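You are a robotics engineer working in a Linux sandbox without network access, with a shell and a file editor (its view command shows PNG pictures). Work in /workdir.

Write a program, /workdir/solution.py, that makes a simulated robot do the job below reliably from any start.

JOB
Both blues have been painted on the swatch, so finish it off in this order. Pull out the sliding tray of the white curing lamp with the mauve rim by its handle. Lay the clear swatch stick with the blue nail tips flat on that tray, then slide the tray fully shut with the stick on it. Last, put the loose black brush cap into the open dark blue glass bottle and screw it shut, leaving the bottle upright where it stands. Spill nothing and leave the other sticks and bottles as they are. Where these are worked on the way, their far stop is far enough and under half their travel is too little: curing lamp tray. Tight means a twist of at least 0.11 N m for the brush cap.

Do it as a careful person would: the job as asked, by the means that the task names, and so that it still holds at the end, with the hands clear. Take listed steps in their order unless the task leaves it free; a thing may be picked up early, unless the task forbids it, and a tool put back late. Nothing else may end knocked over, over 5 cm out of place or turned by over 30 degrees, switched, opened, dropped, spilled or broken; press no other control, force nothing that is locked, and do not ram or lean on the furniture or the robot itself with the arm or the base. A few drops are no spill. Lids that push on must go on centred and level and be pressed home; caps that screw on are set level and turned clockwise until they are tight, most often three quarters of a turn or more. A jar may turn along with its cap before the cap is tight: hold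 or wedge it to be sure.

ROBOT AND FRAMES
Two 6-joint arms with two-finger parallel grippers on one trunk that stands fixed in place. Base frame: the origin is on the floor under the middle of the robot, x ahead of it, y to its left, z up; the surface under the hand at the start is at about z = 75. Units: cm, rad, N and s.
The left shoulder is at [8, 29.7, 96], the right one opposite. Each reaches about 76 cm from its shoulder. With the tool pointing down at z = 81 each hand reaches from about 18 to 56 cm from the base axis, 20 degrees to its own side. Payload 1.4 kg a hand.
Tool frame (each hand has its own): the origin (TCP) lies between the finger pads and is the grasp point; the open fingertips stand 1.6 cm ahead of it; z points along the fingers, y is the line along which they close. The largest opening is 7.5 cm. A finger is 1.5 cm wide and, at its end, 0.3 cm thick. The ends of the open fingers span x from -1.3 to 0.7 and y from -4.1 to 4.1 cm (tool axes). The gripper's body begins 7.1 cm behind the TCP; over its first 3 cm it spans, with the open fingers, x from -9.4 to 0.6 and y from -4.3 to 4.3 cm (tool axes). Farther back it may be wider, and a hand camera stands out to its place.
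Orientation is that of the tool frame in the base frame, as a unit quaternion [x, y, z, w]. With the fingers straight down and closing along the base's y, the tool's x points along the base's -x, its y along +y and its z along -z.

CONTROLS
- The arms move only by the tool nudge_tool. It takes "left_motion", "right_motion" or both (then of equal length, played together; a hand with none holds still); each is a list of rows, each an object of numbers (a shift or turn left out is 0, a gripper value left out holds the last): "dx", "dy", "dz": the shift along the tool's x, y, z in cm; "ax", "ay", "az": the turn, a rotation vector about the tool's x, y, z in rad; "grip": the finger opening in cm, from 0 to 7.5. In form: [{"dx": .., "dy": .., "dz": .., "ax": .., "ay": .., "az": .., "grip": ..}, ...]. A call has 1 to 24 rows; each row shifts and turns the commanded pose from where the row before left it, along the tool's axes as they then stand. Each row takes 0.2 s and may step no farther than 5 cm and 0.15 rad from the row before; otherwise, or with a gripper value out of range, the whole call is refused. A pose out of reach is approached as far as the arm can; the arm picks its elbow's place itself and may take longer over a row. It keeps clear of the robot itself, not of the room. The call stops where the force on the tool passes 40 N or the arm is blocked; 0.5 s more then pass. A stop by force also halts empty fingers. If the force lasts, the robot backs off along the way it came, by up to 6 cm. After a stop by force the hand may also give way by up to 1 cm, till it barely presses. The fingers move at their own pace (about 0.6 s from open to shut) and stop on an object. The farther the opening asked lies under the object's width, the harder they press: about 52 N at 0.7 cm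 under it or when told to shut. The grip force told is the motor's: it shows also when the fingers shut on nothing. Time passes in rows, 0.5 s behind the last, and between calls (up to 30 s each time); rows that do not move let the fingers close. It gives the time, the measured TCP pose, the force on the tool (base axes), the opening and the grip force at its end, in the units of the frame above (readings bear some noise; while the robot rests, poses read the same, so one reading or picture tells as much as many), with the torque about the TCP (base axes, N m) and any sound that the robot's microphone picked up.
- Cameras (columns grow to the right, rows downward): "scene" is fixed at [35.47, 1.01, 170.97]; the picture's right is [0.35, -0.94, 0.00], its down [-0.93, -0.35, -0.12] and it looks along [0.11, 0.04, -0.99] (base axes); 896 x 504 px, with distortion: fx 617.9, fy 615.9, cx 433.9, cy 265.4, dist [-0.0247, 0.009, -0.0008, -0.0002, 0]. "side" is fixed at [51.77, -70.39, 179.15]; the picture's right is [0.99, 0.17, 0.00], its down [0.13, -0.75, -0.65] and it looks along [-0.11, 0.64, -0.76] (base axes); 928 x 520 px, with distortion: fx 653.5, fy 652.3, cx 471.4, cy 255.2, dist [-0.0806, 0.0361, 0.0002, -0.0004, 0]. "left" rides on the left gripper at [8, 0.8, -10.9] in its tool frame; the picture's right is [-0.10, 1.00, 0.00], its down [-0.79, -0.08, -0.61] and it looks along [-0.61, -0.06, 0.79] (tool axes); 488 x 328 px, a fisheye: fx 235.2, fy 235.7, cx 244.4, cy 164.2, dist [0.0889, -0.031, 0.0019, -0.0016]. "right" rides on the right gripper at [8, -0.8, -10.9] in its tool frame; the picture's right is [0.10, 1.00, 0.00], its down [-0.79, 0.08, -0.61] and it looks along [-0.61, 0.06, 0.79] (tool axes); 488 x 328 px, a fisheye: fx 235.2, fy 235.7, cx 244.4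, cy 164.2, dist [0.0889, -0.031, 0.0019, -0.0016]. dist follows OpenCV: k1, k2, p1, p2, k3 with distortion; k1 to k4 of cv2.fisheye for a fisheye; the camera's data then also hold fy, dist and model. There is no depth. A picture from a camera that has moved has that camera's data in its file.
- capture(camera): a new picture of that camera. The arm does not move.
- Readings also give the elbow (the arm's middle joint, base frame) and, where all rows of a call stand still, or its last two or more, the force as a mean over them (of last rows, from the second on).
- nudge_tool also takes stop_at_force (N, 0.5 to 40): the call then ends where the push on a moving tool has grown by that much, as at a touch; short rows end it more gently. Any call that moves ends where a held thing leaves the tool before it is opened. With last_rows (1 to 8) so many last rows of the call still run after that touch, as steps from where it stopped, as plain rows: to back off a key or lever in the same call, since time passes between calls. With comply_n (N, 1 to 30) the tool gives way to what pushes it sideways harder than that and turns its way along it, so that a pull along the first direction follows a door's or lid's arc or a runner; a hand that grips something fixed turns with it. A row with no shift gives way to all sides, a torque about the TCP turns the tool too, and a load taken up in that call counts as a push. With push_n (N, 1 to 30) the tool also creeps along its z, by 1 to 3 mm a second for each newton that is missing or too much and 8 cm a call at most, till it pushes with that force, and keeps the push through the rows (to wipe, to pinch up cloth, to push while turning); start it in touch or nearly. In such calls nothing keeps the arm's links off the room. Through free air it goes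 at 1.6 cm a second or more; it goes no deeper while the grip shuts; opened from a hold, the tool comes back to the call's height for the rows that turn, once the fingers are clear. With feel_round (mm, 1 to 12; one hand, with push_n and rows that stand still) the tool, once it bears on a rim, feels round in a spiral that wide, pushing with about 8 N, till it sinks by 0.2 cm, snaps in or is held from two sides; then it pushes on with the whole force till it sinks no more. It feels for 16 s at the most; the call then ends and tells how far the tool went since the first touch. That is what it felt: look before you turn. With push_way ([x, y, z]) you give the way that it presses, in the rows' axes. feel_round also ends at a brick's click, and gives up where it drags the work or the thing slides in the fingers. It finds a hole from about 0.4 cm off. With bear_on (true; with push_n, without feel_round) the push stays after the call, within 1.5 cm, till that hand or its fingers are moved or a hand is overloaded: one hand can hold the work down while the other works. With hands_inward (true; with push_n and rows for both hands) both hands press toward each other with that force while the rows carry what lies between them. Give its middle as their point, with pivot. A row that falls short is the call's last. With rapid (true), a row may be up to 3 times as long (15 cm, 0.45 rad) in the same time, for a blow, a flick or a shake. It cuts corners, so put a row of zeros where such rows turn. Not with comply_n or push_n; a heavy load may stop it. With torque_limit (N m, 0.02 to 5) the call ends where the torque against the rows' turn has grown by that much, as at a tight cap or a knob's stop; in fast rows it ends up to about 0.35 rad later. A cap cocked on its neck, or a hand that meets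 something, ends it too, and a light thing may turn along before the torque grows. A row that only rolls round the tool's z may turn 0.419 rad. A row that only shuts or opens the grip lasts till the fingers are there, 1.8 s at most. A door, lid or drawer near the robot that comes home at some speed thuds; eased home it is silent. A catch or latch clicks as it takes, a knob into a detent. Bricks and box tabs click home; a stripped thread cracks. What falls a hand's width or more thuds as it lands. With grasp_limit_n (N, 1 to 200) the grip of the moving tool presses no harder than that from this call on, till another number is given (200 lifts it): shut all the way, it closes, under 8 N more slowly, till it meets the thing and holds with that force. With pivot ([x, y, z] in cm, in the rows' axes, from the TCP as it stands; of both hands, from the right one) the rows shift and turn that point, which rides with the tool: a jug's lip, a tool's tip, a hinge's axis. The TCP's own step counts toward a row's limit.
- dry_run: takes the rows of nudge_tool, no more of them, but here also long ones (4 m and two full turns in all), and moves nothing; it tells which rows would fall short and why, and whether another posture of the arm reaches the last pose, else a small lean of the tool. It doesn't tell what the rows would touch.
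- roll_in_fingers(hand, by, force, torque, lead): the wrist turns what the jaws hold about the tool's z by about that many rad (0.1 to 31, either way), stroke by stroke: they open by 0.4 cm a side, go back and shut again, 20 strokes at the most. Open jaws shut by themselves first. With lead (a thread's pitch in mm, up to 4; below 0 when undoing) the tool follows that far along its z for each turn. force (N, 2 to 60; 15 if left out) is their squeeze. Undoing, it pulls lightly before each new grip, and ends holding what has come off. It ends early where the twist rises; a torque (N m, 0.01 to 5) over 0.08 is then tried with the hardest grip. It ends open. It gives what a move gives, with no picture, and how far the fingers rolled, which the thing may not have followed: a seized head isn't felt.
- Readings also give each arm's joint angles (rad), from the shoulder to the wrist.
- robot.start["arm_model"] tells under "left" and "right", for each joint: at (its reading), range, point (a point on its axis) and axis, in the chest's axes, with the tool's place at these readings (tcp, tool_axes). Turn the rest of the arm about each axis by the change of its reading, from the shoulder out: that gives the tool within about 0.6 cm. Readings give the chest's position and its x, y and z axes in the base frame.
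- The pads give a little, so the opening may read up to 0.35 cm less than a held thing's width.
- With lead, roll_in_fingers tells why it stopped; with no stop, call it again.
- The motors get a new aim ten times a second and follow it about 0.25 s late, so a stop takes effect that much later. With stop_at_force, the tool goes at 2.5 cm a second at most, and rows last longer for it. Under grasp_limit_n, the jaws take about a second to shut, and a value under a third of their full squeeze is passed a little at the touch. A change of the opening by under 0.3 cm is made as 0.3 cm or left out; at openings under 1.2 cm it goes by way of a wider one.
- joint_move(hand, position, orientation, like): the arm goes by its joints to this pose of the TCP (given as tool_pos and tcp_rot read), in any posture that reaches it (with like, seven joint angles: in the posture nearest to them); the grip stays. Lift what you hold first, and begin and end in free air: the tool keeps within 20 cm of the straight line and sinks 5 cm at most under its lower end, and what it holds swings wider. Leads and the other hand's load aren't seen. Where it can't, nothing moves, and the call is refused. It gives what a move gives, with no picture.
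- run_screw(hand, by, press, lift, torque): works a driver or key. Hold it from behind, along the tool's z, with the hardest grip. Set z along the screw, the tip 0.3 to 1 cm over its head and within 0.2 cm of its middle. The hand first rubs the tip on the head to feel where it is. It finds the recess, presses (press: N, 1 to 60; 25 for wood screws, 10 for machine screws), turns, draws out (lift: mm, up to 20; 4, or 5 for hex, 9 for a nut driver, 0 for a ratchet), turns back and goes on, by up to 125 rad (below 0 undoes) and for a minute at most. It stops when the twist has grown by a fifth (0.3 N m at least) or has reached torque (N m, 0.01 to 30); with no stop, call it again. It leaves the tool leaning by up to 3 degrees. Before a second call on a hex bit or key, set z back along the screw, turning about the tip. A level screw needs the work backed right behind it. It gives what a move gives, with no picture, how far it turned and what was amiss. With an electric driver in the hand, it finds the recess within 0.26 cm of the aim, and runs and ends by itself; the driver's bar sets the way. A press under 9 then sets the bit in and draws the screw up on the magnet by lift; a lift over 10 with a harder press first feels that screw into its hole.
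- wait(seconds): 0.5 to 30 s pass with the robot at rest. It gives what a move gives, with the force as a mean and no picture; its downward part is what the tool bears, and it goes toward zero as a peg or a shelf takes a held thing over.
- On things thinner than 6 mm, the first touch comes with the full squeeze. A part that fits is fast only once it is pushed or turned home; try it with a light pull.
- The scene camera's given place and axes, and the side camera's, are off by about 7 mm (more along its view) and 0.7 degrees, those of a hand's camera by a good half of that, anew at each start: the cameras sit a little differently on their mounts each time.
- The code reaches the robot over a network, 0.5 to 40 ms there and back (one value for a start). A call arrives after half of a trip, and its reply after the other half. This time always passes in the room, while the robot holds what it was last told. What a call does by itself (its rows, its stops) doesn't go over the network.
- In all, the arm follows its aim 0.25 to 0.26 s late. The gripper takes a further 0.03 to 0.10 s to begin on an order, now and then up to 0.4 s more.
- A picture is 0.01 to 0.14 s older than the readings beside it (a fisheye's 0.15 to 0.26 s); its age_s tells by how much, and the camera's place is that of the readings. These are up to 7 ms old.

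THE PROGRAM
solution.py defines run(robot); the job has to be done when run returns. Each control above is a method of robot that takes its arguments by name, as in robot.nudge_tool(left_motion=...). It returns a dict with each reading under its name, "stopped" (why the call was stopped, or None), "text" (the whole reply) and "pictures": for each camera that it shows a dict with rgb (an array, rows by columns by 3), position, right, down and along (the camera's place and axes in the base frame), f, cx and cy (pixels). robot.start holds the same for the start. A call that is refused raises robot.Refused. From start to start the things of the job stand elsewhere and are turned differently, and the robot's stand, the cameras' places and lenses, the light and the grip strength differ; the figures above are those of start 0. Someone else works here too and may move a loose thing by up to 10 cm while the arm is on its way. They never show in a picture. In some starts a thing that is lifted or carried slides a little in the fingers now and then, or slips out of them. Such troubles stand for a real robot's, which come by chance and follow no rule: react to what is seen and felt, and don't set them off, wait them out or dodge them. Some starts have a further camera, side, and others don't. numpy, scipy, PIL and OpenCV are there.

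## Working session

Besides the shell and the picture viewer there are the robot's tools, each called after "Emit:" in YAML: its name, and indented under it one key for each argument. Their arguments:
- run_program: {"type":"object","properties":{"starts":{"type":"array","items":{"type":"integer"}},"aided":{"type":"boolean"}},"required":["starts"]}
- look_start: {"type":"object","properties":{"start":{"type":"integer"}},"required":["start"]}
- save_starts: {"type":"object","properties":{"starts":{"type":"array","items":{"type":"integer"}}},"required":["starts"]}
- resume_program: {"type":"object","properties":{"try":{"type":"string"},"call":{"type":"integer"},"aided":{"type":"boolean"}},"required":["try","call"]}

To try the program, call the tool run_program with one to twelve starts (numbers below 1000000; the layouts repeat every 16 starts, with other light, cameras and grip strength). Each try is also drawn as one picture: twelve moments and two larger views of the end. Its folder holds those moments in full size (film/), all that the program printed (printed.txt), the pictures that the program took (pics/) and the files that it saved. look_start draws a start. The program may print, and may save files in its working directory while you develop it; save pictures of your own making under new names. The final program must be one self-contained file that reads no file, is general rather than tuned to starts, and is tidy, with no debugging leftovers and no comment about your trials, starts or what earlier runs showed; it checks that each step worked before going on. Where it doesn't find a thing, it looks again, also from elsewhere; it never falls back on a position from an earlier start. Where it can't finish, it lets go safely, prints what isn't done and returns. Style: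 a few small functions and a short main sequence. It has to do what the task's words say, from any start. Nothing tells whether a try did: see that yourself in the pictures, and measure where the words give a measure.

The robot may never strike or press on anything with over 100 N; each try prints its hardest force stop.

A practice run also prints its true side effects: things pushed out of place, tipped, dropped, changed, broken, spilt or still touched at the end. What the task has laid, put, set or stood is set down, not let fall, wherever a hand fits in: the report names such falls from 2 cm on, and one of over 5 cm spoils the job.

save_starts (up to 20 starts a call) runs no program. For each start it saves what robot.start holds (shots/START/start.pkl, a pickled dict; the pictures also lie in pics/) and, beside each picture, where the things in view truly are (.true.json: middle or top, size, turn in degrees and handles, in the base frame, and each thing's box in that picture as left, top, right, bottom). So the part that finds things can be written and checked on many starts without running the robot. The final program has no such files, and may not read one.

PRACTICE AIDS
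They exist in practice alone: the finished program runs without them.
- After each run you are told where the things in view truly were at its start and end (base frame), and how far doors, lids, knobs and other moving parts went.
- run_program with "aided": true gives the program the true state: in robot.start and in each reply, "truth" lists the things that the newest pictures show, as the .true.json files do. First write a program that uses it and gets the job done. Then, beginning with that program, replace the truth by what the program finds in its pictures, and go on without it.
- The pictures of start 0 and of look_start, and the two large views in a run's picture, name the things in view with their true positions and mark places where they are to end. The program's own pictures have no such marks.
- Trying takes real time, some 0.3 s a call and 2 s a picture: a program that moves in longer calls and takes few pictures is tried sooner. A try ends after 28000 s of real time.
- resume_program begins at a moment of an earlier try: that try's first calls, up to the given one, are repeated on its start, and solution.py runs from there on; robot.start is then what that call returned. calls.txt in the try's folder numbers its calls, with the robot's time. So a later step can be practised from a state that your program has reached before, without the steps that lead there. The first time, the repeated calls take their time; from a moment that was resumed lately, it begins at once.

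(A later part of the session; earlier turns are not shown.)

```bash
cd /workdir && wc -l dev/*.py | tail -40 && cat dev/job1.py
```

```text
    23 dev/lint.py
    27 dev/main.py
    38 dev/mc_cap.py
    30 dev/mc_drop.py
    19 dev/mc_goal.py
    24 dev/mc_grip.py
    35 dev/mc_side.py
    30 dev/mc_stick.py
    39 dev/neck.py
    11 dev/neck2.py
    17 dev/neck3.py
    14 dev/neck4.py
    21 dev/neck5.py
     9 dev/off.py
    46 dev/pnp.py
     8 dev/pullforce.py
     9 dev/rcalls.py
    55 dev/reg.py
    15 dev/scn.py
   138 dev/see.py
     8 dev/shut.py
    16 dev/stiff.py
    21 dev/stiff2.py
    26 dev/survey_run.py
    17 dev/takes.py
    31 dev/terms.py
    12 dev/tfind.py
    10 dev/tfind2.py
    10 dev/tips.py
    38 dev/tline.py
    34 dev/tline2.py
     9 dev/tline3.py
    21 dev/tq.py
     9 dev/track.py
    18 dev/troll.py
    14 dev/tsee.py
    29 dev/views.py
    13 dev/win.py
    12 dev/win2.py
  2989 total


# ---------------------------------------------------------------- taking up and laying down

def view(arm, target, height, back, yaw, pitch, aside=0):
    """The tool's pose that has its camera `height` over a target and `back` from it, with the hand turned `aside`."""
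    pose = tool_pose([0, 0, 0], yaw + aside, pitch)
    return shifted(pose, target[:3] + height * UP - back * heading(yaw) - (pose @ arm.camera)[:3, 3])


def overlook(arm, grasp, place):
    """A pose over a grasp, tilted back until the hand's camera has the thing's place well in view."""
    for tilt in np.arange(0, 0.9, 0.06):
        pose = raised(grasp @ frame([0, 0, 0], turn([0, tilt, 0])))
        _, down, ahead = apply(np.linalg.inv(pose @ arm.camera), place[:3])
        if down > -0.54 * ahead:
            break
    return pose


def spine(thing, place):
    """Points along a lying thing."""
    return apply(stand(place), slab(np.linspace(*thing.ends, 9), (0,), (0.2,)))


def grasps(bench, arm, thing, place, pitches, skews):
    """The free ways to take a lying thing by its sides, fingertips on the ground; roomy and square ones first."""
    for skew, room, along, pitch, flip in product(skews, (1.6, 0.5), thing.grips, pitches, thing.flips):
        corner = TIP if pitch >= 0 else TIP - [1.1, 0, 0]
        pose = tool_pose(place[:3] + along * heading(place[3]), place[3] + flip + skew, pitch, corner)
        pose = shifted(pose, -0.4 * np.sign(pitch) * heading(place[3] + flip + skew))
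        if bench.free(arm, [overlook(arm, pose, place), shifted(pose, 2.5 * UP), pose], hull(thing.width + room)):
            yield pose


def carries(bench, arm, thing, place, pitches, skews, goals):
    """The free ways to move a lying thing to one of the goals: the tool's poses to take it and to lay it."""
    for grasp in grasps(bench, arm, thing, place, pitches, skews):
        load = np.vstack([hull(thing.width + 0.5), apply(np.linalg.inv(grasp), spine(thing, place))])
        for goal in goals:
            end = stand(goal) @ np.linalg.inv(stand(place)) @ grasp
            way_back, way_there = [end, raised(end)], [*lifted(thing, grasp, end), end]
            if bench.free(arm, way_back, hull(thing.width + 1.6)) and bench.free(arm, way_there, load):
                yield grasp, end


def lifted(thing, grasp, end):
    """The poses over `grasp` and `end` between which a thing is carried."""
    step = end[2, 3] - grasp[2, 3]
    lift = 0.0 if thing.slides and abs(step) < 0.5 else 2.0
    return shifted(grasp, (max(step, 0) + lift) * UP), shifted(end, (max(-step, 0) + lift) * UP)


def approach(bench, arm, thing, plan):
    """Bring a hand over a thing until a new look shows it where `plan` had it. Gives the plan's poses, or None."""
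    place = bench.lying(thing)
    for _ in range(5):
        if not (poses := plan(place)):
            return None
        arm.grip(7.5)
        arm.travel(above := overlook(arm, poses[0], place))
        score, seen = locate(arm.look(), thing.shape, place, 11)
        note('approach', thing.name, score, seen, place)
        if score < thing.least:
            seen = bench.lying(thing)
            arm.travel(above)
        if np.linalg.norm(spine(thing, seen) - spine(thing, place), axis=1).max() < 0.6:
            return stand(seen) @ np.linalg.inv(stand(place)) @ poses[0], *poses[1:]
        place = seen
    raise Failed(f"the {thing.name} doesn't show the same place twice")


def holds(arm, thing):
    return abs(arm.read("opening") - thing.width + 0.1) < 0.3 and arm.read("grasp_force") > 5


def take(arm, thing, grasp):
    """Set the fingertips on the ground beside a thing and close them on it. True if they hold it."""
    arm.grip(thing.width + 1.6)
    arm.move(shifted(grasp, 2.5 * UP))
    arm.glide(shifted(grasp, 0.5 * UP))
    arm.move(shifted(grasp, -0.2 * UP), 0.25)
    arm.bear(2)
    note('touch', apply(arm.pose(), TIP) - apply(grasp, TIP), arm.read('force'))
    arm.grip(thing.width - 0.33)
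    note('took', arm.read('opening'), arm.read('grasp_force'), apply(arm.pose(), TIP) - apply(grasp, TIP))
    return holds(arm, thing)


def let_go(arm, thing):
    """Set down what the hand still holds, open it and lift it away."""
    if holds(arm, thing):
        arm.bear(0)
        arm.lower(6)
        note('laid', apply(arm.pose(), TIP), arm.read('force'))
    arm.grip(thing.width + 1.6)
    arm.bear(0)
    arm.move(shifted(arm.true_pose(arm.aim), 3 * UP))
    arm.rise()
    arm.grip(7.5)


def carry(arm, thing, grasp, end):
    """Take a thing at one pose and lay it down at another."""
    over_grasp, over_end = lifted(thing, grasp, end)
    try:
        if not take(arm, thing, grasp):
            return
        if over_end[2, 3] < end[2, 3] + 0.5:
            arm.move(shifted(end, -0.2 * UP), 1.2)
        elif arm.bear(0) and arm.move(over_grasp, 1.2) and arm.move(over_end, 1.2) and holds(arm, thing):
            arm.glide(shifted(end, 0.6 * UP))
    finally:
        let_go(arm, thing)


def make_room(bench, arm, thing, goals):
    """Move a thing from where it can't be taken the right way to a free spot. False if the hand can't get at it."""
    def plan(place):
        return next(carries(bench, arm, thing, place, (20, 13, -10, -22, -33, 35), (0, 20, -20), goals), None)

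    if poses := approach(bench, arm, thing, plan):
        carry(arm, thing, *poses)
    return bool(poses)


# ---------------------------------------------------------------- the tray and the stick

def sight(arm, name, shape, places, reach):
    """Look at a part of the lamp from in front, at each place where it may be. Gives its place."""
    for yaw, place in product((-15, 0, -30), places):
        arm.travel(view(arm, place, 20, 15, place[3] + yaw, 34))
        score, seen = locate(arm.look(), shape, place, reach, 10)
        note('sight', name, score, seen)
        if score > 0.63:
            return seen
    raise Failed(f"the {name} can't be found")


def measure_tray(bench):
    """Look where the lamp stands and how far its tray is out. Gives the handle's place."""
    bench.lamp = sight(bench.left, "lamp's rim", RIM_SHAPE, [bench.lamp, bench.by_lamp(-6, 0, 0)], 6)
    places = [bench.by_lamp(-out, 0, 0) for out in (bench.pulled, 6, 0, 12)]
    handle = sight(bench.left, "tray's handle", HANDLE_SHAPE, places, 3.5)
    bench.lamp[3] = handle[3]
    bench.pulled = (bench.lamp - handle)[:3] @ heading(handle[3])
    note('pulled', bench.pulled)
    return handle


@contextmanager
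def holding_lamp(bench):
    """Bear down on the lamp's top with the right hand, beside the buttons, so that the lamp stays where it is."""
    arm = bench.right
    poses = [tool_pose(bench.by_lamp(5.2 + bench.dragged(), -6.4, 9.2)[:3], yaw, 69, TIP) for yaw in (62, 55, 48, 40)]
    pose = next((pose for pose in poses if arm.reaches([raised(pose), pose])), poses[-1])
    arm.grip(0, 10)
    try:
        arm.travel(shifted(pose, 2 * UP))
        arm.glide(pose)
        if not arm.bear(9):
            raise Failed("the lamp can't be held")
        note('hold', apply(arm.pose(), TIP), apply(arm.pose(), TIP) - apply(pose, TIP), arm.read('force'))
        yield
        note('held', apply(arm.pose(), TIP), arm.read('force'))
    finally:
        bench.left.relax()
        arm.relax()
        arm.park()
        arm.grip(7.5)


def slide_tray(bench, handle, out):
    """Take the handle by its two ends and slide the tray until it is `out` cm out, or shut and pushed home."""
    arm, way = bench.left, bench.pulled - out
    depth, force, beyond = (1.0, 6.5, -0.3) if out else (0.7, 2, max(bench.dragged(), 1))

    def at(x, z=0.0):
        return tool_pose(apply(stand(handle), [x + depth, 0, z + 0.5]), handle[3], 41, TIP)

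    arm.travel(at(-4.5, 1.5))
    try:
        arm.glide(at(-2.5, 0.7), lag=2)
        arm.glide(at(0))
        if abs(arm.grip(0, 40) - 6.5) < 0.25:
            with holding_lamp(bench):
                arm.bear(force)
                if arm.glide(at(np.sign(way) * max(abs(way) - 1.2, 0)), 0.7, 2.5, 4.5):
                    arm.glide(at(way + beyond), 0.3, 1.5, 4.5)
                lampstate(bench, 'all')
    finally:
        arm.grip(7.5)
        arm.move(shifted(arm.pose(), -2.5 * heading(handle[3]) + UP))


def move_tray(bench, out, least, most):
    """Slide the tray to `out`, until it is seen to stand from `least` to `most` cm out."""
    for _ in range(4):
        handle = measure_tray(bench)
        if least < bench.pulled < most:
            return
        slide_tray(bench, handle, out)
        bench.pulled = out
    raise Failed("the tray doesn't slide all the way")


def shift_stick(bench):
    """Move the stick to a free spot. Where the open tray keeps the hand from it, the tray is shut meanwhile."""
    goals = [np.array([x, bench.lamp[1] + 14, TABLE, yaw]) for x in (36, 32) for yaw in (-70, 110, -90, 90)]
    if make_room(bench, bench.left, STICK._replace(grips=(*STICK.grips, 5.5, -5.5), slides=True), goals):
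        return
    if bench.pulled < 2 or bench.over_tray(spine(STICK, bench.find(STICK))).any():
        raise Failed("the hand can't get at the stick")
    bench.loaded = False
    move_tray(bench, 0, -1, 2)
    shift_stick(bench)
    open_tray(bench)


def in_the_way(bench):
    """Whether the stick lies where the tray will come out."""
    x, y, _ = bench.from_lamp(spine(STICK, bench.find(STICK)))
    return np.any((x > -PULL - 2.5) & (abs(y) < 9.3))


def open_tray(bench):
    """Pull the tray out, with the stick out of its way."""
    for _ in range(4):
        if bench.loaded or not in_the_way(bench):
            return move_tray(bench, PULL, PULL - 1.7, PULL + 2)
        shift_stick(bench)
    raise Failed("the stick stays in the tray's way")


def stick_plan(bench, place):
    """How to carry the stick onto the bed. One that lies partly over the tray may also be taken at the bed's height."""
    spots = (9.3, -50), (9.3, -40), (8.2, -56), (7.4, -62), (9.3, -30)
    goals = [bench.by_lamp(x - bench.pulled, 0, BED, yaw + flip) for x, yaw in spots for flip in (0, 180)]
    places = [place, np.r_[place[:2], TABLE + BED, place[3]]] if bench.over_tray(spine(STICK, place)).any() else [place]
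    plans = (poses for place in places for poses in carries(bench, bench.left, STICK, place, (35,), (0,), goals))
    return next(plans, None)


def on_tray(bench):
    """Whether the left hand's camera sees the whole stick lie on the tray's bed."""
    arm, bed = bench.left, bench.by_lamp(9.3 - bench.pulled, 0, BED)
    arm.travel(view(arm, bed, 21, 21, bed[3] - 15, 26))
    score, place = locate(arm.look(), STICK.shape, bed, 7)
    x, y, _ = bench.from_lamp(spine(STICK, place))
    note('on bed', score, (x + bench.pulled).min(), (x + bench.pulled).max(), y.min(), y.max(), place[3])
    return score > STICK.least and np.all((abs(x + bench.pulled - 10.4) < 7.3) & (abs(y) < 7.5))


def lay_stick(bench):
    """Carry the stick onto the open tray, until it is seen to lie there."""
    for _ in range(7):
        if bench.loaded and on_tray(bench):
            return
        if poses := approach(bench, bench.left, STICK, lambda place: stick_plan(bench, place)):
            carry(bench.left, STICK, *poses)
            bench.loaded = True
        else:
            shift_stick(bench)
    raise Failed("the stick doesn't get onto the tray")


def shut_tray(bench):
    """Push the tray home, and look that the stick wasn't left outside."""
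    move_tray(bench, 0, -1, 0.1)
    place = spot(STICK, [bench.overview()])
    if place is not None and not bench.over_tray(place):
        bench.loaded = False
        raise Failed("the stick has come off the tray")


def load_lamp(bench):
    open_tray(bench)
    lay_stick(bench)
    shut_tray(bench)
```

```bash
cd /workdir && cat dev/bench.py && cat dev/main.py
```

```text
# ---------------------------------------------------------------- the bench

class Thing(NamedTuple):
    name: str
    shape: list
    least: float                # the least fit that counts as seeing it
    swing: int = 180            # how far it may be turned, in degrees
    ends: tuple = ()            # of a lying thing, along its x
    width: float = 0.0
    grips: tuple = ()           # where along its x it may be taken, the best place first
    flips: tuple = (0, 180)     # the hand's yaws against its own
    slides: bool = False        # whether it is to be moved without lifting it


LAMP = Thing("lamp", HANDLE_SHAPE + RIM_SHAPE, 0.72, swing=30)
BOTTLE = Thing("bottle", BOTTLE_SHAPE, 0.7, swing=0)
STICK = Thing("swatch stick", STICK_SHAPE, 0.6, ends=(-6.3, 6.3), width=1.2, grips=(-3.4, -4.5, 0, 3.1))
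CAP = Thing("brush cap", CAP_SHAPE, 0.68, ends=(-1.85, 5.1), width=1.85, grips=(0, -0.8, 0.8, -1.4))
PULL, BED = 12.4, 1.2       # the tray's travel, and the height of its bed over the table


def spot(thing, pictures):
    """Where on the table some pictures show a thing best. None if they don't show it."""
    best = thing.least, None
    for picture, x, y in product(pictures, (33, 60), (-18, 14)):
        if best[0] < 0.85:
            best = max(best, locate(picture, thing.shape, [x, y, TABLE, 0], 17, thing.swing), key=lambda fit: fit[0])
    note('find', thing.name, best)
    return best[1]


class Bench:
    """The two arms, the fixed camera, and the places of the lamp and the bottle, which the hands keep clear of."""

    def __init__(self, robot):
        self.robot = robot
        self.arms = self.right, self.left = Arm(robot, "right"), Arm(robot, "left")
        self.right.pair = self.left.pair = self.arms
        self.scene = self.lamp = self.home = self.bottle = None
        self.pulled, self.loaded = 0.0, False

    def park(self):
        for arm in self.arms:
            arm.park()

    def overview(self):
        """A picture from the fixed camera, with the hands out of the way."""
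        self.park()
        picture = Picture(self.robot.capture(camera="scene")["pictures"]["scene"])
        picture.pose = self.scene.pose if self.scene else picture.told
        return picture

    def tour(self):
        """Pictures of the table from many sides, taken by the hands."""
        pictures = []
        for arm in self.arms:
            for *place, yaw, pitch in SURVEY[arm.side]:
                if (angles := arm.posture(tool_pose(place, yaw, pitch))) is not None and arm.swing(angles):
                    pictures.append(arm.look())
            arm.park()
        return pictures

    def survey(self):
        """Calibrate the arms and the cameras, and find the lamp and the bottle."""
        self.scene, pictures = self.overview(), self.tour()
        if calibrate(self.arms, self.scene, pictures) < 0.5:
            raise Failed("the cameras' pictures don't fit together")
        self.lamp, self.bottle = (self.find(thing, [self.scene, *pictures]) for thing in (LAMP, BOTTLE))
        self.home = self.lamp.copy()

    def find(self, thing, pictures=()):
        """Where a thing is: from the pictures at hand, else from the fixed camera, else from a tour of the hands."""
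        for look in (lambda: pictures, lambda: [self.overview()], self.tour):
            if (place := spot(thing, look())) is not None:
                return place
        raise Failed(f"the {thing.name} can't be found")

    def lying(self, thing):
        """Where a loose thing lies, on the table or on the tray."""
        place = self.find(thing)
        return place + [0, 0, BED * self.over_tray(place), 0]

    def over_tray(self, points, margin=0.0):
        """Whether points are within the outline of the tray and its handle."""
        x, y, _ = self.from_lamp(points[..., :3])
        return (x + self.pulled + margin > np.where(abs(y) < 3.3 + margin, -0.3, 2.0)) & (abs(y) < 7.7 + margin)

    def by_lamp(self, x, y, z, yaw=0):
        """A place given in the lamp's frame, whose origin lies on the table under the shut tray's handle."""
        return np.r_[apply(stand(self.lamp), [x, y, z]), self.lamp[3] + yaw]

    def from_lamp(self, points):
        """The x, y and z of points in the lamp's frame."""
        return apply(np.linalg.inv(stand(self.lamp)), points).T

    def dragged(self):
        """How far the lamp has come along with its tray."""
        return np.clip(self.from_lamp(self.home[:3])[0], 0, 5)

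    def clear(self, points):
        """Whether points keep off the robot's base, the lamp and its tray, the things beside it, and the bottle."""
        x, y, z = self.from_lamp(points)
        side, off = abs(y), np.hypot(*(points[:, :2] - self.bottle[:2]).T)
        base = (points[:, 0] < 18.7) & (z > 6) & (z < 17)
        lamp = (x > np.where(side < 11.5, 2.6, -1)) & (z < 10) & ((side > 7.5) | (z > 6))
        tray = self.over_tray(points, 0.6) & (z < BED - 0.1)
        mat = (x > -8) & (y < -28) & (z < 2.6)
        return not np.any(base | lamp | tray | mat | (z < -0.1) | (off < 2.15) & (z < 4.2) | (off < 1.3) & (z < 5.8))

    def free(self, arm, poses, points):
        """Whether an arm can take points that ride on its tool through poses."""
        return all(self.clear(apply(pose, points)) for pose in poses[:1] + route(poses, 1.5)) and arm.reaches(poses)


# ---------------------------------------------------------------- the job

def attempt(bench, step):
    """Try a step up to four times, each time from a fresh look. True if it worked."""
    for _ in range(4):
        try:
            step(bench)
            return True
        except (Failed, bench.robot.Refused) as reason:
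            print(f"{step.__name__}: {reason}"); note('FAILED', step.__name__, reason); tr('failed', True)
    return False


def run(robot):
    bench = Bench(robot)
    steps = {"look over the bench": Bench.survey, "shut the stick into the lamp": load_lamp,
             "put the cap into the bottle": seat_cap, "screw the cap tight": screw_cap}
    for name, step in list(steps.items()):
        note('STEP', name)
        if not attempt(bench, step):
            break
        del steps[name]
    attempt(bench, Bench.park)
    print("Not done: " + ", ".join(steps) if steps else "Done.")
    tr('end', 'scene')
```

```bash
cd /workdir && cat dev/core.py
```

```text
"""Cure a swatch stick in the lamp's tray, then screw the brush cap onto its bottle."""
from contextlib import contextmanager
from itertools import islice, product
from typing import NamedTuple

import cv2
import numpy as np
from scipy.optimize import least_squares
from scipy.spatial.transform import Rotation

TABLE = 75.0
ABOVE_ALL = 86.5        # nothing on the table stands this high
UP = np.array([0.0, 0.0, 1.0])
TIP = np.array([0.4, 0.0, 1.6])     # the fingers' end, in the tool frame


class Failed(Exception):
    """A step can't be finished."""


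# ---------------------------------------------------------------- geometry

def turn(vector):
    return Rotation.from_rotvec(vector).as_matrix()


def turn_of(matrix):
    return Rotation.from_matrix(matrix).as_rotvec()


def frame(place, axes=np.eye(3)):
    pose = np.eye(4)
    pose[:3, :3], pose[:3, 3] = axes, place
    return pose


def apply(pose, points):
    return np.asarray(points, float) @ pose[:3, :3].T + pose[:3, 3]


def shifted(pose, shift):
    return frame(pose[:3, 3] + shift, pose[:3, :3])


def heading(yaw):
    return np.array([np.cos(np.radians(yaw)), np.sin(np.radians(yaw)), 0.0])


def tool_pose(place, yaw=0.0, pitch=0.0, point=(0, 0, 0)):
    """The tool with its `point` at `place`, the fingers leaning from straight down toward `yaw` by `pitch` degrees."""
    axes = turn([0, 0, np.radians(yaw)]) @ turn([0, -np.radians(pitch), 0]) @ np.diag([-1.0, 1.0, -1.0])
    return frame(np.asarray(place, float) - axes @ point, axes)


def hull(opening):
    """Points all over a hand and its camera, in the tool frame."""
    end, root = opening / 2 + 0.3, opening / 2 + 2.5
    edges = [((0.4, end, 1.6), (0.3, root, -5)), ((-0.7, end, 1.6), (-8.7, root, -5)),
             ((0.3, root, -5), (0.6, 4.3, -10)), ((-9.4, 4.3, -7), (-9.4, 4.3, -12)),
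             ((0.6, 1, -12), (12, 2.5, -9.5)), ((12, 2.5, -9.5), (12, 2.5, -14))]
    return np.vstack([np.linspace(*edge, 12) * [1, side, 1] for edge in edges for side in (-1, 0, 1)])


def raised(pose):
    """A pose of the tool, lifted until the hand clears everything on the table."""
    return shifted(pose, UP * max(0.0, ABOVE_ALL - apply(pose, hull(7.5))[:, 2].min()))


def gap(a, b):
    """The shift and the turn, in base axes, that lead from pose a to pose b."""
    return b[:3, 3] - a[:3, 3], turn_of(b[:3, :3] @ a[:3, :3].T)


def line(a, b, step=2.5):
    """Poses on the straight way from a to b, without a."""
    shift, spin = gap(a, b)
    count = int(max(np.linalg.norm(shift) / step, np.linalg.norm(spin) / 0.12)) + 1
    return [frame(a[:3, 3] + shift * t, turn(spin * t) @ a[:3, :3]) for t in np.arange(1, count + 1) / count]


def route(poses, step=2.5):
    return [pose for a, b in zip(poses, poses[1:]) for pose in line(a, b, step)]


# ---------------------------------------------------------------- cameras

class Picture:
    """A picture with its lens. `pose` is the best known place of the camera."""

    def __init__(self, data):
        self.rgb = data["rgb"]
        self.pose = self.told = frame(data["position"], np.array([data["right"], data["down"], data["along"]]).T)
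        self.focal = np.array([data["f"], data.get("fy", data["f"])])
        self.middle = np.array([data["cx"], data["cy"]])
        self.fisheye = data.get("model") == "fisheye"
        self.dist = np.array(data.get("dist", [0.0] * 5), float)
        self.clear = np.ones(self.rgb.shape[:2], np.float32)

    def bend(self, angle):
        return angle * np.polyval([*self.dist[3::-1], 1.0], angle ** 2)

    def project(self, points):
        x, y, z = np.moveaxis((np.asarray(points) - self.pose[:3, 3]) @ self.pose[:3, :3], -1, 0)
        if self.fisheye:
            radius = np.hypot(x, y) + 1e-9
            scale = self.bend(np.minimum(np.arctan2(radius, z), 1.4)) / radius
            return np.stack([x * scale, y * scale], -1) * self.focal + self.middle
        k1, k2, p1, p2, k3 = self.dist
        x, y = (np.clip(v / np.maximum(z, 1e-3), -1.2, 1.2) for v in (x, y))
        square = x * x + y * y
        scale = 1 + square * (k1 + square * (k2 + square * k3)) + 2 * (p1 * y + p2 * x)
        return np.stack([x * scale + p2 * square, y * scale + p1 * square], -1) * self.focal + self.middle

    def rays(self, pixels):
        """Where pixels of a hand camera look, in the camera's axes."""
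        flat = (pixels - self.middle) / self.focal
        radius = np.linalg.norm(flat, axis=-1, keepdims=True) + 1e-9
        angles = np.linspace(0, 1.4, 500)
        angle = np.interp(radius, self.bend(angles), angles)
        return np.concatenate([flat / radius * np.sin(angle), np.cos(angle)], -1)

    def hit(self, rays, height):
        """Where rays of this camera meet a level plane."""
        ways = rays @ self.pose[:3, :3].T
        return self.pose[:3, 3] + ways * (height - self.pose[2, 3]) / np.minimum(ways[..., 2:], -0.02)

    def sample(self, image, points):
        """The values of an image of this camera at a 2-d array of points in the room; 0 outside it."""
        return cv2.remap(image, self.project(points).astype(np.float32), None, cv2.INTER_LINEAR)


# ---------------------------------------------------------------- arms

class Arm:
    """One arm. Its poses are true poses: the readings, corrected by what the calibration found."""

    JOINTS = [0, 1, 3, 4, 5, 6]
    FRICTION = np.radians([0.2, 0.8, 0.48, 0.35, 0.38, 0.3])    # how far each joint trails its command
    PLAY = np.radians([0.12, 0.09, 0.08, 0, 0, 0.04])           # how far each link trails its motor
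    STIFFNESS = np.array([80, 80, 80, 10, 10, 10]) * 100.0      # N cm for each rad that a joint's command leads
    SAG = np.array([0, 1.4, 0.0, 9.5, 3.0, 0]) * 1e-4           # rad for each cm of the hand's lever
    MOST_LEAD = 7.9                                             # cm that a command may lead the tool
    RUN_UP = np.radians([1.5, -3, -2, 3, 1.5, 1.5])             # from a pose to one a little above it
    SPREAD = np.r_[0.005, 0.009, 0.006, [0.06] * 3,             # the likely size of each error in assume()
                   0.2, 0.35, 0.12, 0.35, 0.35, 0.6, [0.006] * 3]

    def __init__(self, robot, side):
        self.robot, self.side, self.reply, self.pair = robot, side, robot.start, [self]
        model = robot.start["arm_model"][side]
        chest = frame(robot.start["chest position"], np.array(robot.start["chest axes"]).T)
        self.zero, limits, points, axes = (np.take(model[key], self.JOINTS, 0)
                                           for key in ("at", "range", "point", "axis"))
        self.low, self.high = limits[:, 0] + [0.06, 0.06, 0.37, 0.06, 0.06, 0.06], limits[:, 1] - 0.06
        self.points, self.axes = apply(chest, points), axes @ chest[:3, :3].T
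        self.axes /= np.linalg.norm(self.axes, axis=1, keepdims=True)
        self.tool = chest @ frame(model["tcp"], turn(turn_of(np.array(model["tool_axes"]).T)))
        picture = Picture(robot.start["pictures"][side])
        self.mount, self.clear = np.linalg.inv(self.told_pose()) @ picture.told, picture.clear
        self.assume(np.zeros(15))
        self.way = np.zeros(6)          # the way that each joint last went, from -1 to 1
        self.reset()

    def reset(self):
        """Note that the command is the measured pose."""
        self.aim = self.command = self.angles()
        self.force = self.lead = 0.0    # how hard the tool is to bear down, and the joints' lead that does it

    def assume(self, errors):
        """Take on joint offsets, the tool's miss in the first posture, and the camera's shift and turn on its mount."""
        self.offsets, miss, shift, spin = np.split(errors, [6, 9, 12])
        self.shift = miss + self.tool[:3, 3] - self.chain(self.zero + self.slack(self.zero))[0][:3, 3]
        self.camera = self.mount @ frame(shift, turn(spin))

    def read(self, name):
        return np.array(self.reply[f"{self.side}_{name}"], float)

    def angles(self):
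        """The joint angles, refined by the tool's pose, which is told more finely."""
        angles = self.read("joint angles")[self.JOINTS]
        for _ in range(2):
            angles = angles + self.step(angles, self.told_pose(), 30)[0]
        return angles

    def told_pose(self):
        return frame(self.read("tool_pos"), Rotation.from_quat(self.read("tcp_rot")).as_matrix())

    def chain(self, angles):
        """The tool's pose by the arm's model, and a point on each joint's axis with that axis."""
        pose, points, axes = np.eye(4), np.zeros((6, 3)), np.zeros((6, 3))
        for i, spin in enumerate(turn(self.axes * (angles - self.zero)[:, None])):
            points[i], axes[i] = apply(pose, self.points[i]), pose[:3, :3] @ self.axes[i]
            pose = pose @ frame(self.points[i] - spin @ self.points[i], spin)
        return pose @ self.tool, points, axes

    def slack(self, angles):
        """How far each link stands from its joint's reading."""
        pose, points, axes = self.chain(angles)
        lever = apply(pose, [-4, 0, -10]) - points
        return self.offsets + self.SAG * (lever[:, 0] * axes[:, 1] - lever[:, 1] * axes[:, 0])

    def true_pose(self, angles, way=0.0):
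        return shifted(self.chain(angles + self.slack(angles) - self.PLAY * way)[0], self.shift)

    def pose(self):
        return self.true_pose(self.angles(), self.way)

    def step(self, angles, pose, damping):
        """A change of the model's joint angles toward a pose, and how far that pose is."""
        now, points, axes = self.chain(angles)
        weight = np.array([1, 1, 1, 20, 20, 20.0])
        miss = np.concatenate(gap(now, pose)) * weight
        slope = np.hstack([np.cross(axes, now[:3, 3] - points), axes]) * weight
        return np.linalg.solve(slope @ slope.T + damping * np.eye(6), slope @ miss), np.linalg.norm(miss)

    def solve(self, pose, near):
        """The joint angles next to `near` that give a pose, or None."""
        angles = np.array(near)
        for _ in range(25):
            step, miss = self.step(angles + self.slack(angles), shifted(pose, -self.shift), 0.3)
            if miss < 0.01:
                return angles
            moved = np.clip(angles + step / max(1.0, np.abs(step).max() / 0.6), self.low, self.high)
            if np.abs(moved - angles).max() < 2e-5:
                break
            angles = moved
        return None

    def posture(self, pose):
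        """The joint angles that give a pose with the elbow up, or None."""
        toward = pose[:3, 3] - 22 * pose[:3, 2] - self.points[0]
        swing = np.arctan2(toward[1], toward[0])
        roll = (np.arctan2(pose[1, 1], pose[0, 1]) - np.pi / 2 - swing + np.pi) % (2 * np.pi) - np.pi
        guess = [swing * self.axes[0, 2], 0.7, 1.4, 0.8, 1.57, np.clip(roll * self.axes[5, 2], -1.9, 1.9)]
        return self.solve(pose, guess)

    def trace(self, poses, near):
        """The joint angles along a path, or None where the arm can't follow it."""
        path = []
        for pose in poses:
            angles = self.solve(pose, near)
            if angles is None or np.abs(angles - near).max() > 0.5:
                return None
            path.append(near := angles)
        return path

    def reaches(self, poses):
        """Whether the arm can go through poses with room to spare in every joint."""
        start = self.posture(poses[0])
        path = None if start is None else self.trace(route(poses), start)
        if not path:
            return False
        lowest, highest = np.min(path, axis=0), np.max(path, axis=0)
        return np.all((lowest > self.low + 0.08) & (highest < self.high - 0.08)) and lowest[2] > 0.65

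    def rows(self, commands):
        """The rows that lead the commanded pose through joint angles."""
        rows, last = [], self.chain(self.command)[0]
        for command in commands:
            for pose in line(last, self.chain(command)[0], 4.5):
                step = np.linalg.inv(last) @ pose
                values = np.r_[step[:3, 3], turn_of(step[:3, :3])].tolist()
                rows.append(dict(zip(("dx", "dy", "dz", "ax", "ay", "az"), values)))
                last = pose
        return rows

    def nudge(self, rows, **options):
        """Play rows. True if they were neither stopped nor cut short."""
        for first in range(0, len(rows), 24):
            reply = self.robot.nudge_tool(**{f"{self.side}_motion": rows[first:first + 24]}, **options)
            short = "out of reach" in reply["text"]
            for arm in self.pair:
                arm.reply = reply
                if reply["stopped"] or short and arm is self:
                    arm.reset()
            if reply["stopped"] or short:
                note('short' * short, reply['text'].split('out of reach')[-1][:120] * short)
                return False
        return True

    def bearing(self, angles):
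        """The lead of each joint that has the tool push straight down with its force, or as hard as the arm can."""
        pose, points, axes = self.chain(angles + self.slack(angles))
        slope = np.cross(axes, pose[:3, 3] - points)
        lead = -slope[:, 2] / self.STIFFNESS
        return lead * min(self.force, self.MOST_LEAD / np.linalg.norm(lead @ slope))

    def follow(self, path):
        """Move through joint angles, each command leading by its joint's friction. True if nothing stopped it."""
        commands, command = [], self.command
        for angles in path:
            way, lead = np.clip(self.way + (angles - self.aim) / 0.003, -1, 1), self.bearing(angles)
            command = command + angles - self.aim + self.FRICTION * (way - self.way) + lead - self.lead
            commands.append(command)
            self.aim, self.way, self.lead = angles, way, lead
        rows, self.command = self.rows(commands), command
        return self.nudge(rows)

    def move(self, pose, step=2.5):
        """Go straight to a pose. True if nothing stopped it."""
        path = self.trace(line(self.true_pose(self.aim), pose, step), self.aim)
        if path is None:
            raise Failed(f"the {self.side} arm can't reach there")
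        return self.follow(path)

    def swing(self, angles):
        """Go to joint angles, all joints together."""
        count = int(np.abs(angles - self.aim).max() / 0.07) + 1
        return self.follow(list(np.linspace(self.aim, angles, count + 1)[1:]))

    def above(self, pose):
        """A pose, raised over everything on the table and drawn in as far as the arm's reach asks."""
        inward = (self.points[0] - pose[:3, 3]) * [1, 1, 0]
        for share in (0, 0.04, 0.08, 0.12):
            if self.posture(high := shifted(raised(pose), share * inward)) is not None:
                return high
        raise Failed(f"the {self.side} arm can't reach there")

    def rise(self):
        """Lift the hand over everything on the table: straight up if it can, else by the shoulder."""
        pose = self.true_pose(self.aim)
        if raised(pose)[2, 3] > pose[2, 3] + 0.1:
            try:
                self.move(self.above(pose))
            except Failed:
                self.swing(np.clip(self.aim - [0, 0.25, 0, 0, 0, 0], self.low, self.high))

    def travel(self, pose):
        """Go to a pose in free air, over everything on the table."""
        angles = self.posture(self.above(pose))
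        self.rise()
        if not (self.swing(angles) and self.move(pose)):
            raise Failed(f"the {self.side} arm met something on its way")

    def park(self):
        self.travel(tool_pose([28, 42 * np.sign(self.points[0, 1]), 100]))

    def settle(self, pose):
        """Come down to a pose again and again, all joints moving, making up each miss until the tool is there."""
        angles = self.solve(pose, self.aim)
        if angles is None:
            raise Failed(f"the {self.side} arm can't reach there")
        for _ in range(8):
            self.follow(angles + np.outer([1, 1, 1, 0.67, 0.33, 0, 0, 0], self.RUN_UP))
            miss = gap(self.pose(), pose)[0]
            note('   settle', miss * 10)
            if np.linalg.norm(miss * [1, 1, 0.3]) < 0.07:
                break
            self.aim = self.aim + 0.8 * (self.angles() - self.aim)
        self.aim = angles

    def lower(self, depth):
        """Go straight down in short strokes until something holds the tool back. Gives how far it got."""
        start, top = self.true_pose(self.aim), self.pose()[2, 3]
        for down in np.arange(0.5, depth, 0.5):
            self.move(shifted(start, -down * UP), 0.25)
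            note('   lower', down, gap(start, self.pose())[0], self.read('force'))
            if self.pose()[2, 3] > top - down + 0.45:
                break
        return top - self.pose()[2, 3]

    def glide(self, pose, step=0.5, lag=0.9, load=None):
        """Go to a pose in short steps, making up each step's miss in the next. False if the tool is held back by `lag`.

        With `load`, the tool rests on something, and its height gives way until the upward force reads so much.
        """
        for stop in line(self.true_pose(self.aim), pose, step):
            self.aim = self.aim + 0.7 * (self.angles() - self.aim)
            if load is not None:
                spare = self.MOST_LEAD - step - np.linalg.norm(gap(self.told_pose(), self.chain(self.command)[0])[0])
                deeper = min(0.12 * (load - self.read("force")[2]), spare)
                stop[2, 3] = self.true_pose(self.aim)[2, 3] - np.clip(deeper, -0.7, 0.7)
            moved = self.move(stop)
            note('   glide', gap(self.true_pose(self.aim), self.pose())[0] * 10, self.read('force'))
            if not moved or np.linalg.norm(gap(self.pose(), stop)[0]) > lag:
                return False
        return True

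    def bear(self, force):
        """Bear down with `force` from now on. False if the tool sinks, with nothing under it."""
        top = self.pose()[2, 3]
        while self.force != force:
            self.force = np.clip(force, self.force - 2.3, self.force + 2.3)
            moved = self.follow([self.aim])
            note('   bear', gap(self.true_pose(self.aim), self.pose())[0], np.degrees(gap(self.true_pose(self.aim), self.pose())[1]), self.read('force'), self.read('wrist_torque'), gap(self.chain(self.command)[0], self.told_pose())[0])
            if not moved or self.pose()[2, 3] < top - 2.5:
                return False
        return True

    def relax(self):
        """Take back all push."""
        rows = self.rows(np.linspace(self.command, self.angles(), 5)[1:])
        self.reset()
        self.way = np.zeros(6)
        self.nudge(rows)

    def back_off(self, opening, length):
        """Let go of something that stays where it is, and draw the fingers back along themselves."""
        self.relax()
        self.grip(opening)
        self.move(self.true_pose(self.aim) @ frame([0, 0, -length]))

    def grip(self, opening, force=200):
        """Move the fingers, pressing no harder than `force`, and give them time to get there. Gives their opening."""
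        self.nudge([{"grip": opening}], grasp_limit_n=force)
        if self.read("grasp_force") < 5 and (force < 200 or abs(self.read("opening") - opening) > 0.2):
            note('slow fingers', opening, self.read("opening"))
            self.nudge([{"dz": 0}] * 5)
        return float(self.read("opening"))

    def look(self):
        """A picture from the hand's camera, once the arm is at rest."""
        self.reply = self.robot.wait(seconds=0.7)
        picture = Picture(self.robot.capture(camera=self.side)["pictures"][self.side])
        picture.arm, picture.angles, picture.way = self, self.angles(), self.way
        picture.pose, picture.clear = self.pose() @ self.camera, self.clear
        return picture
```

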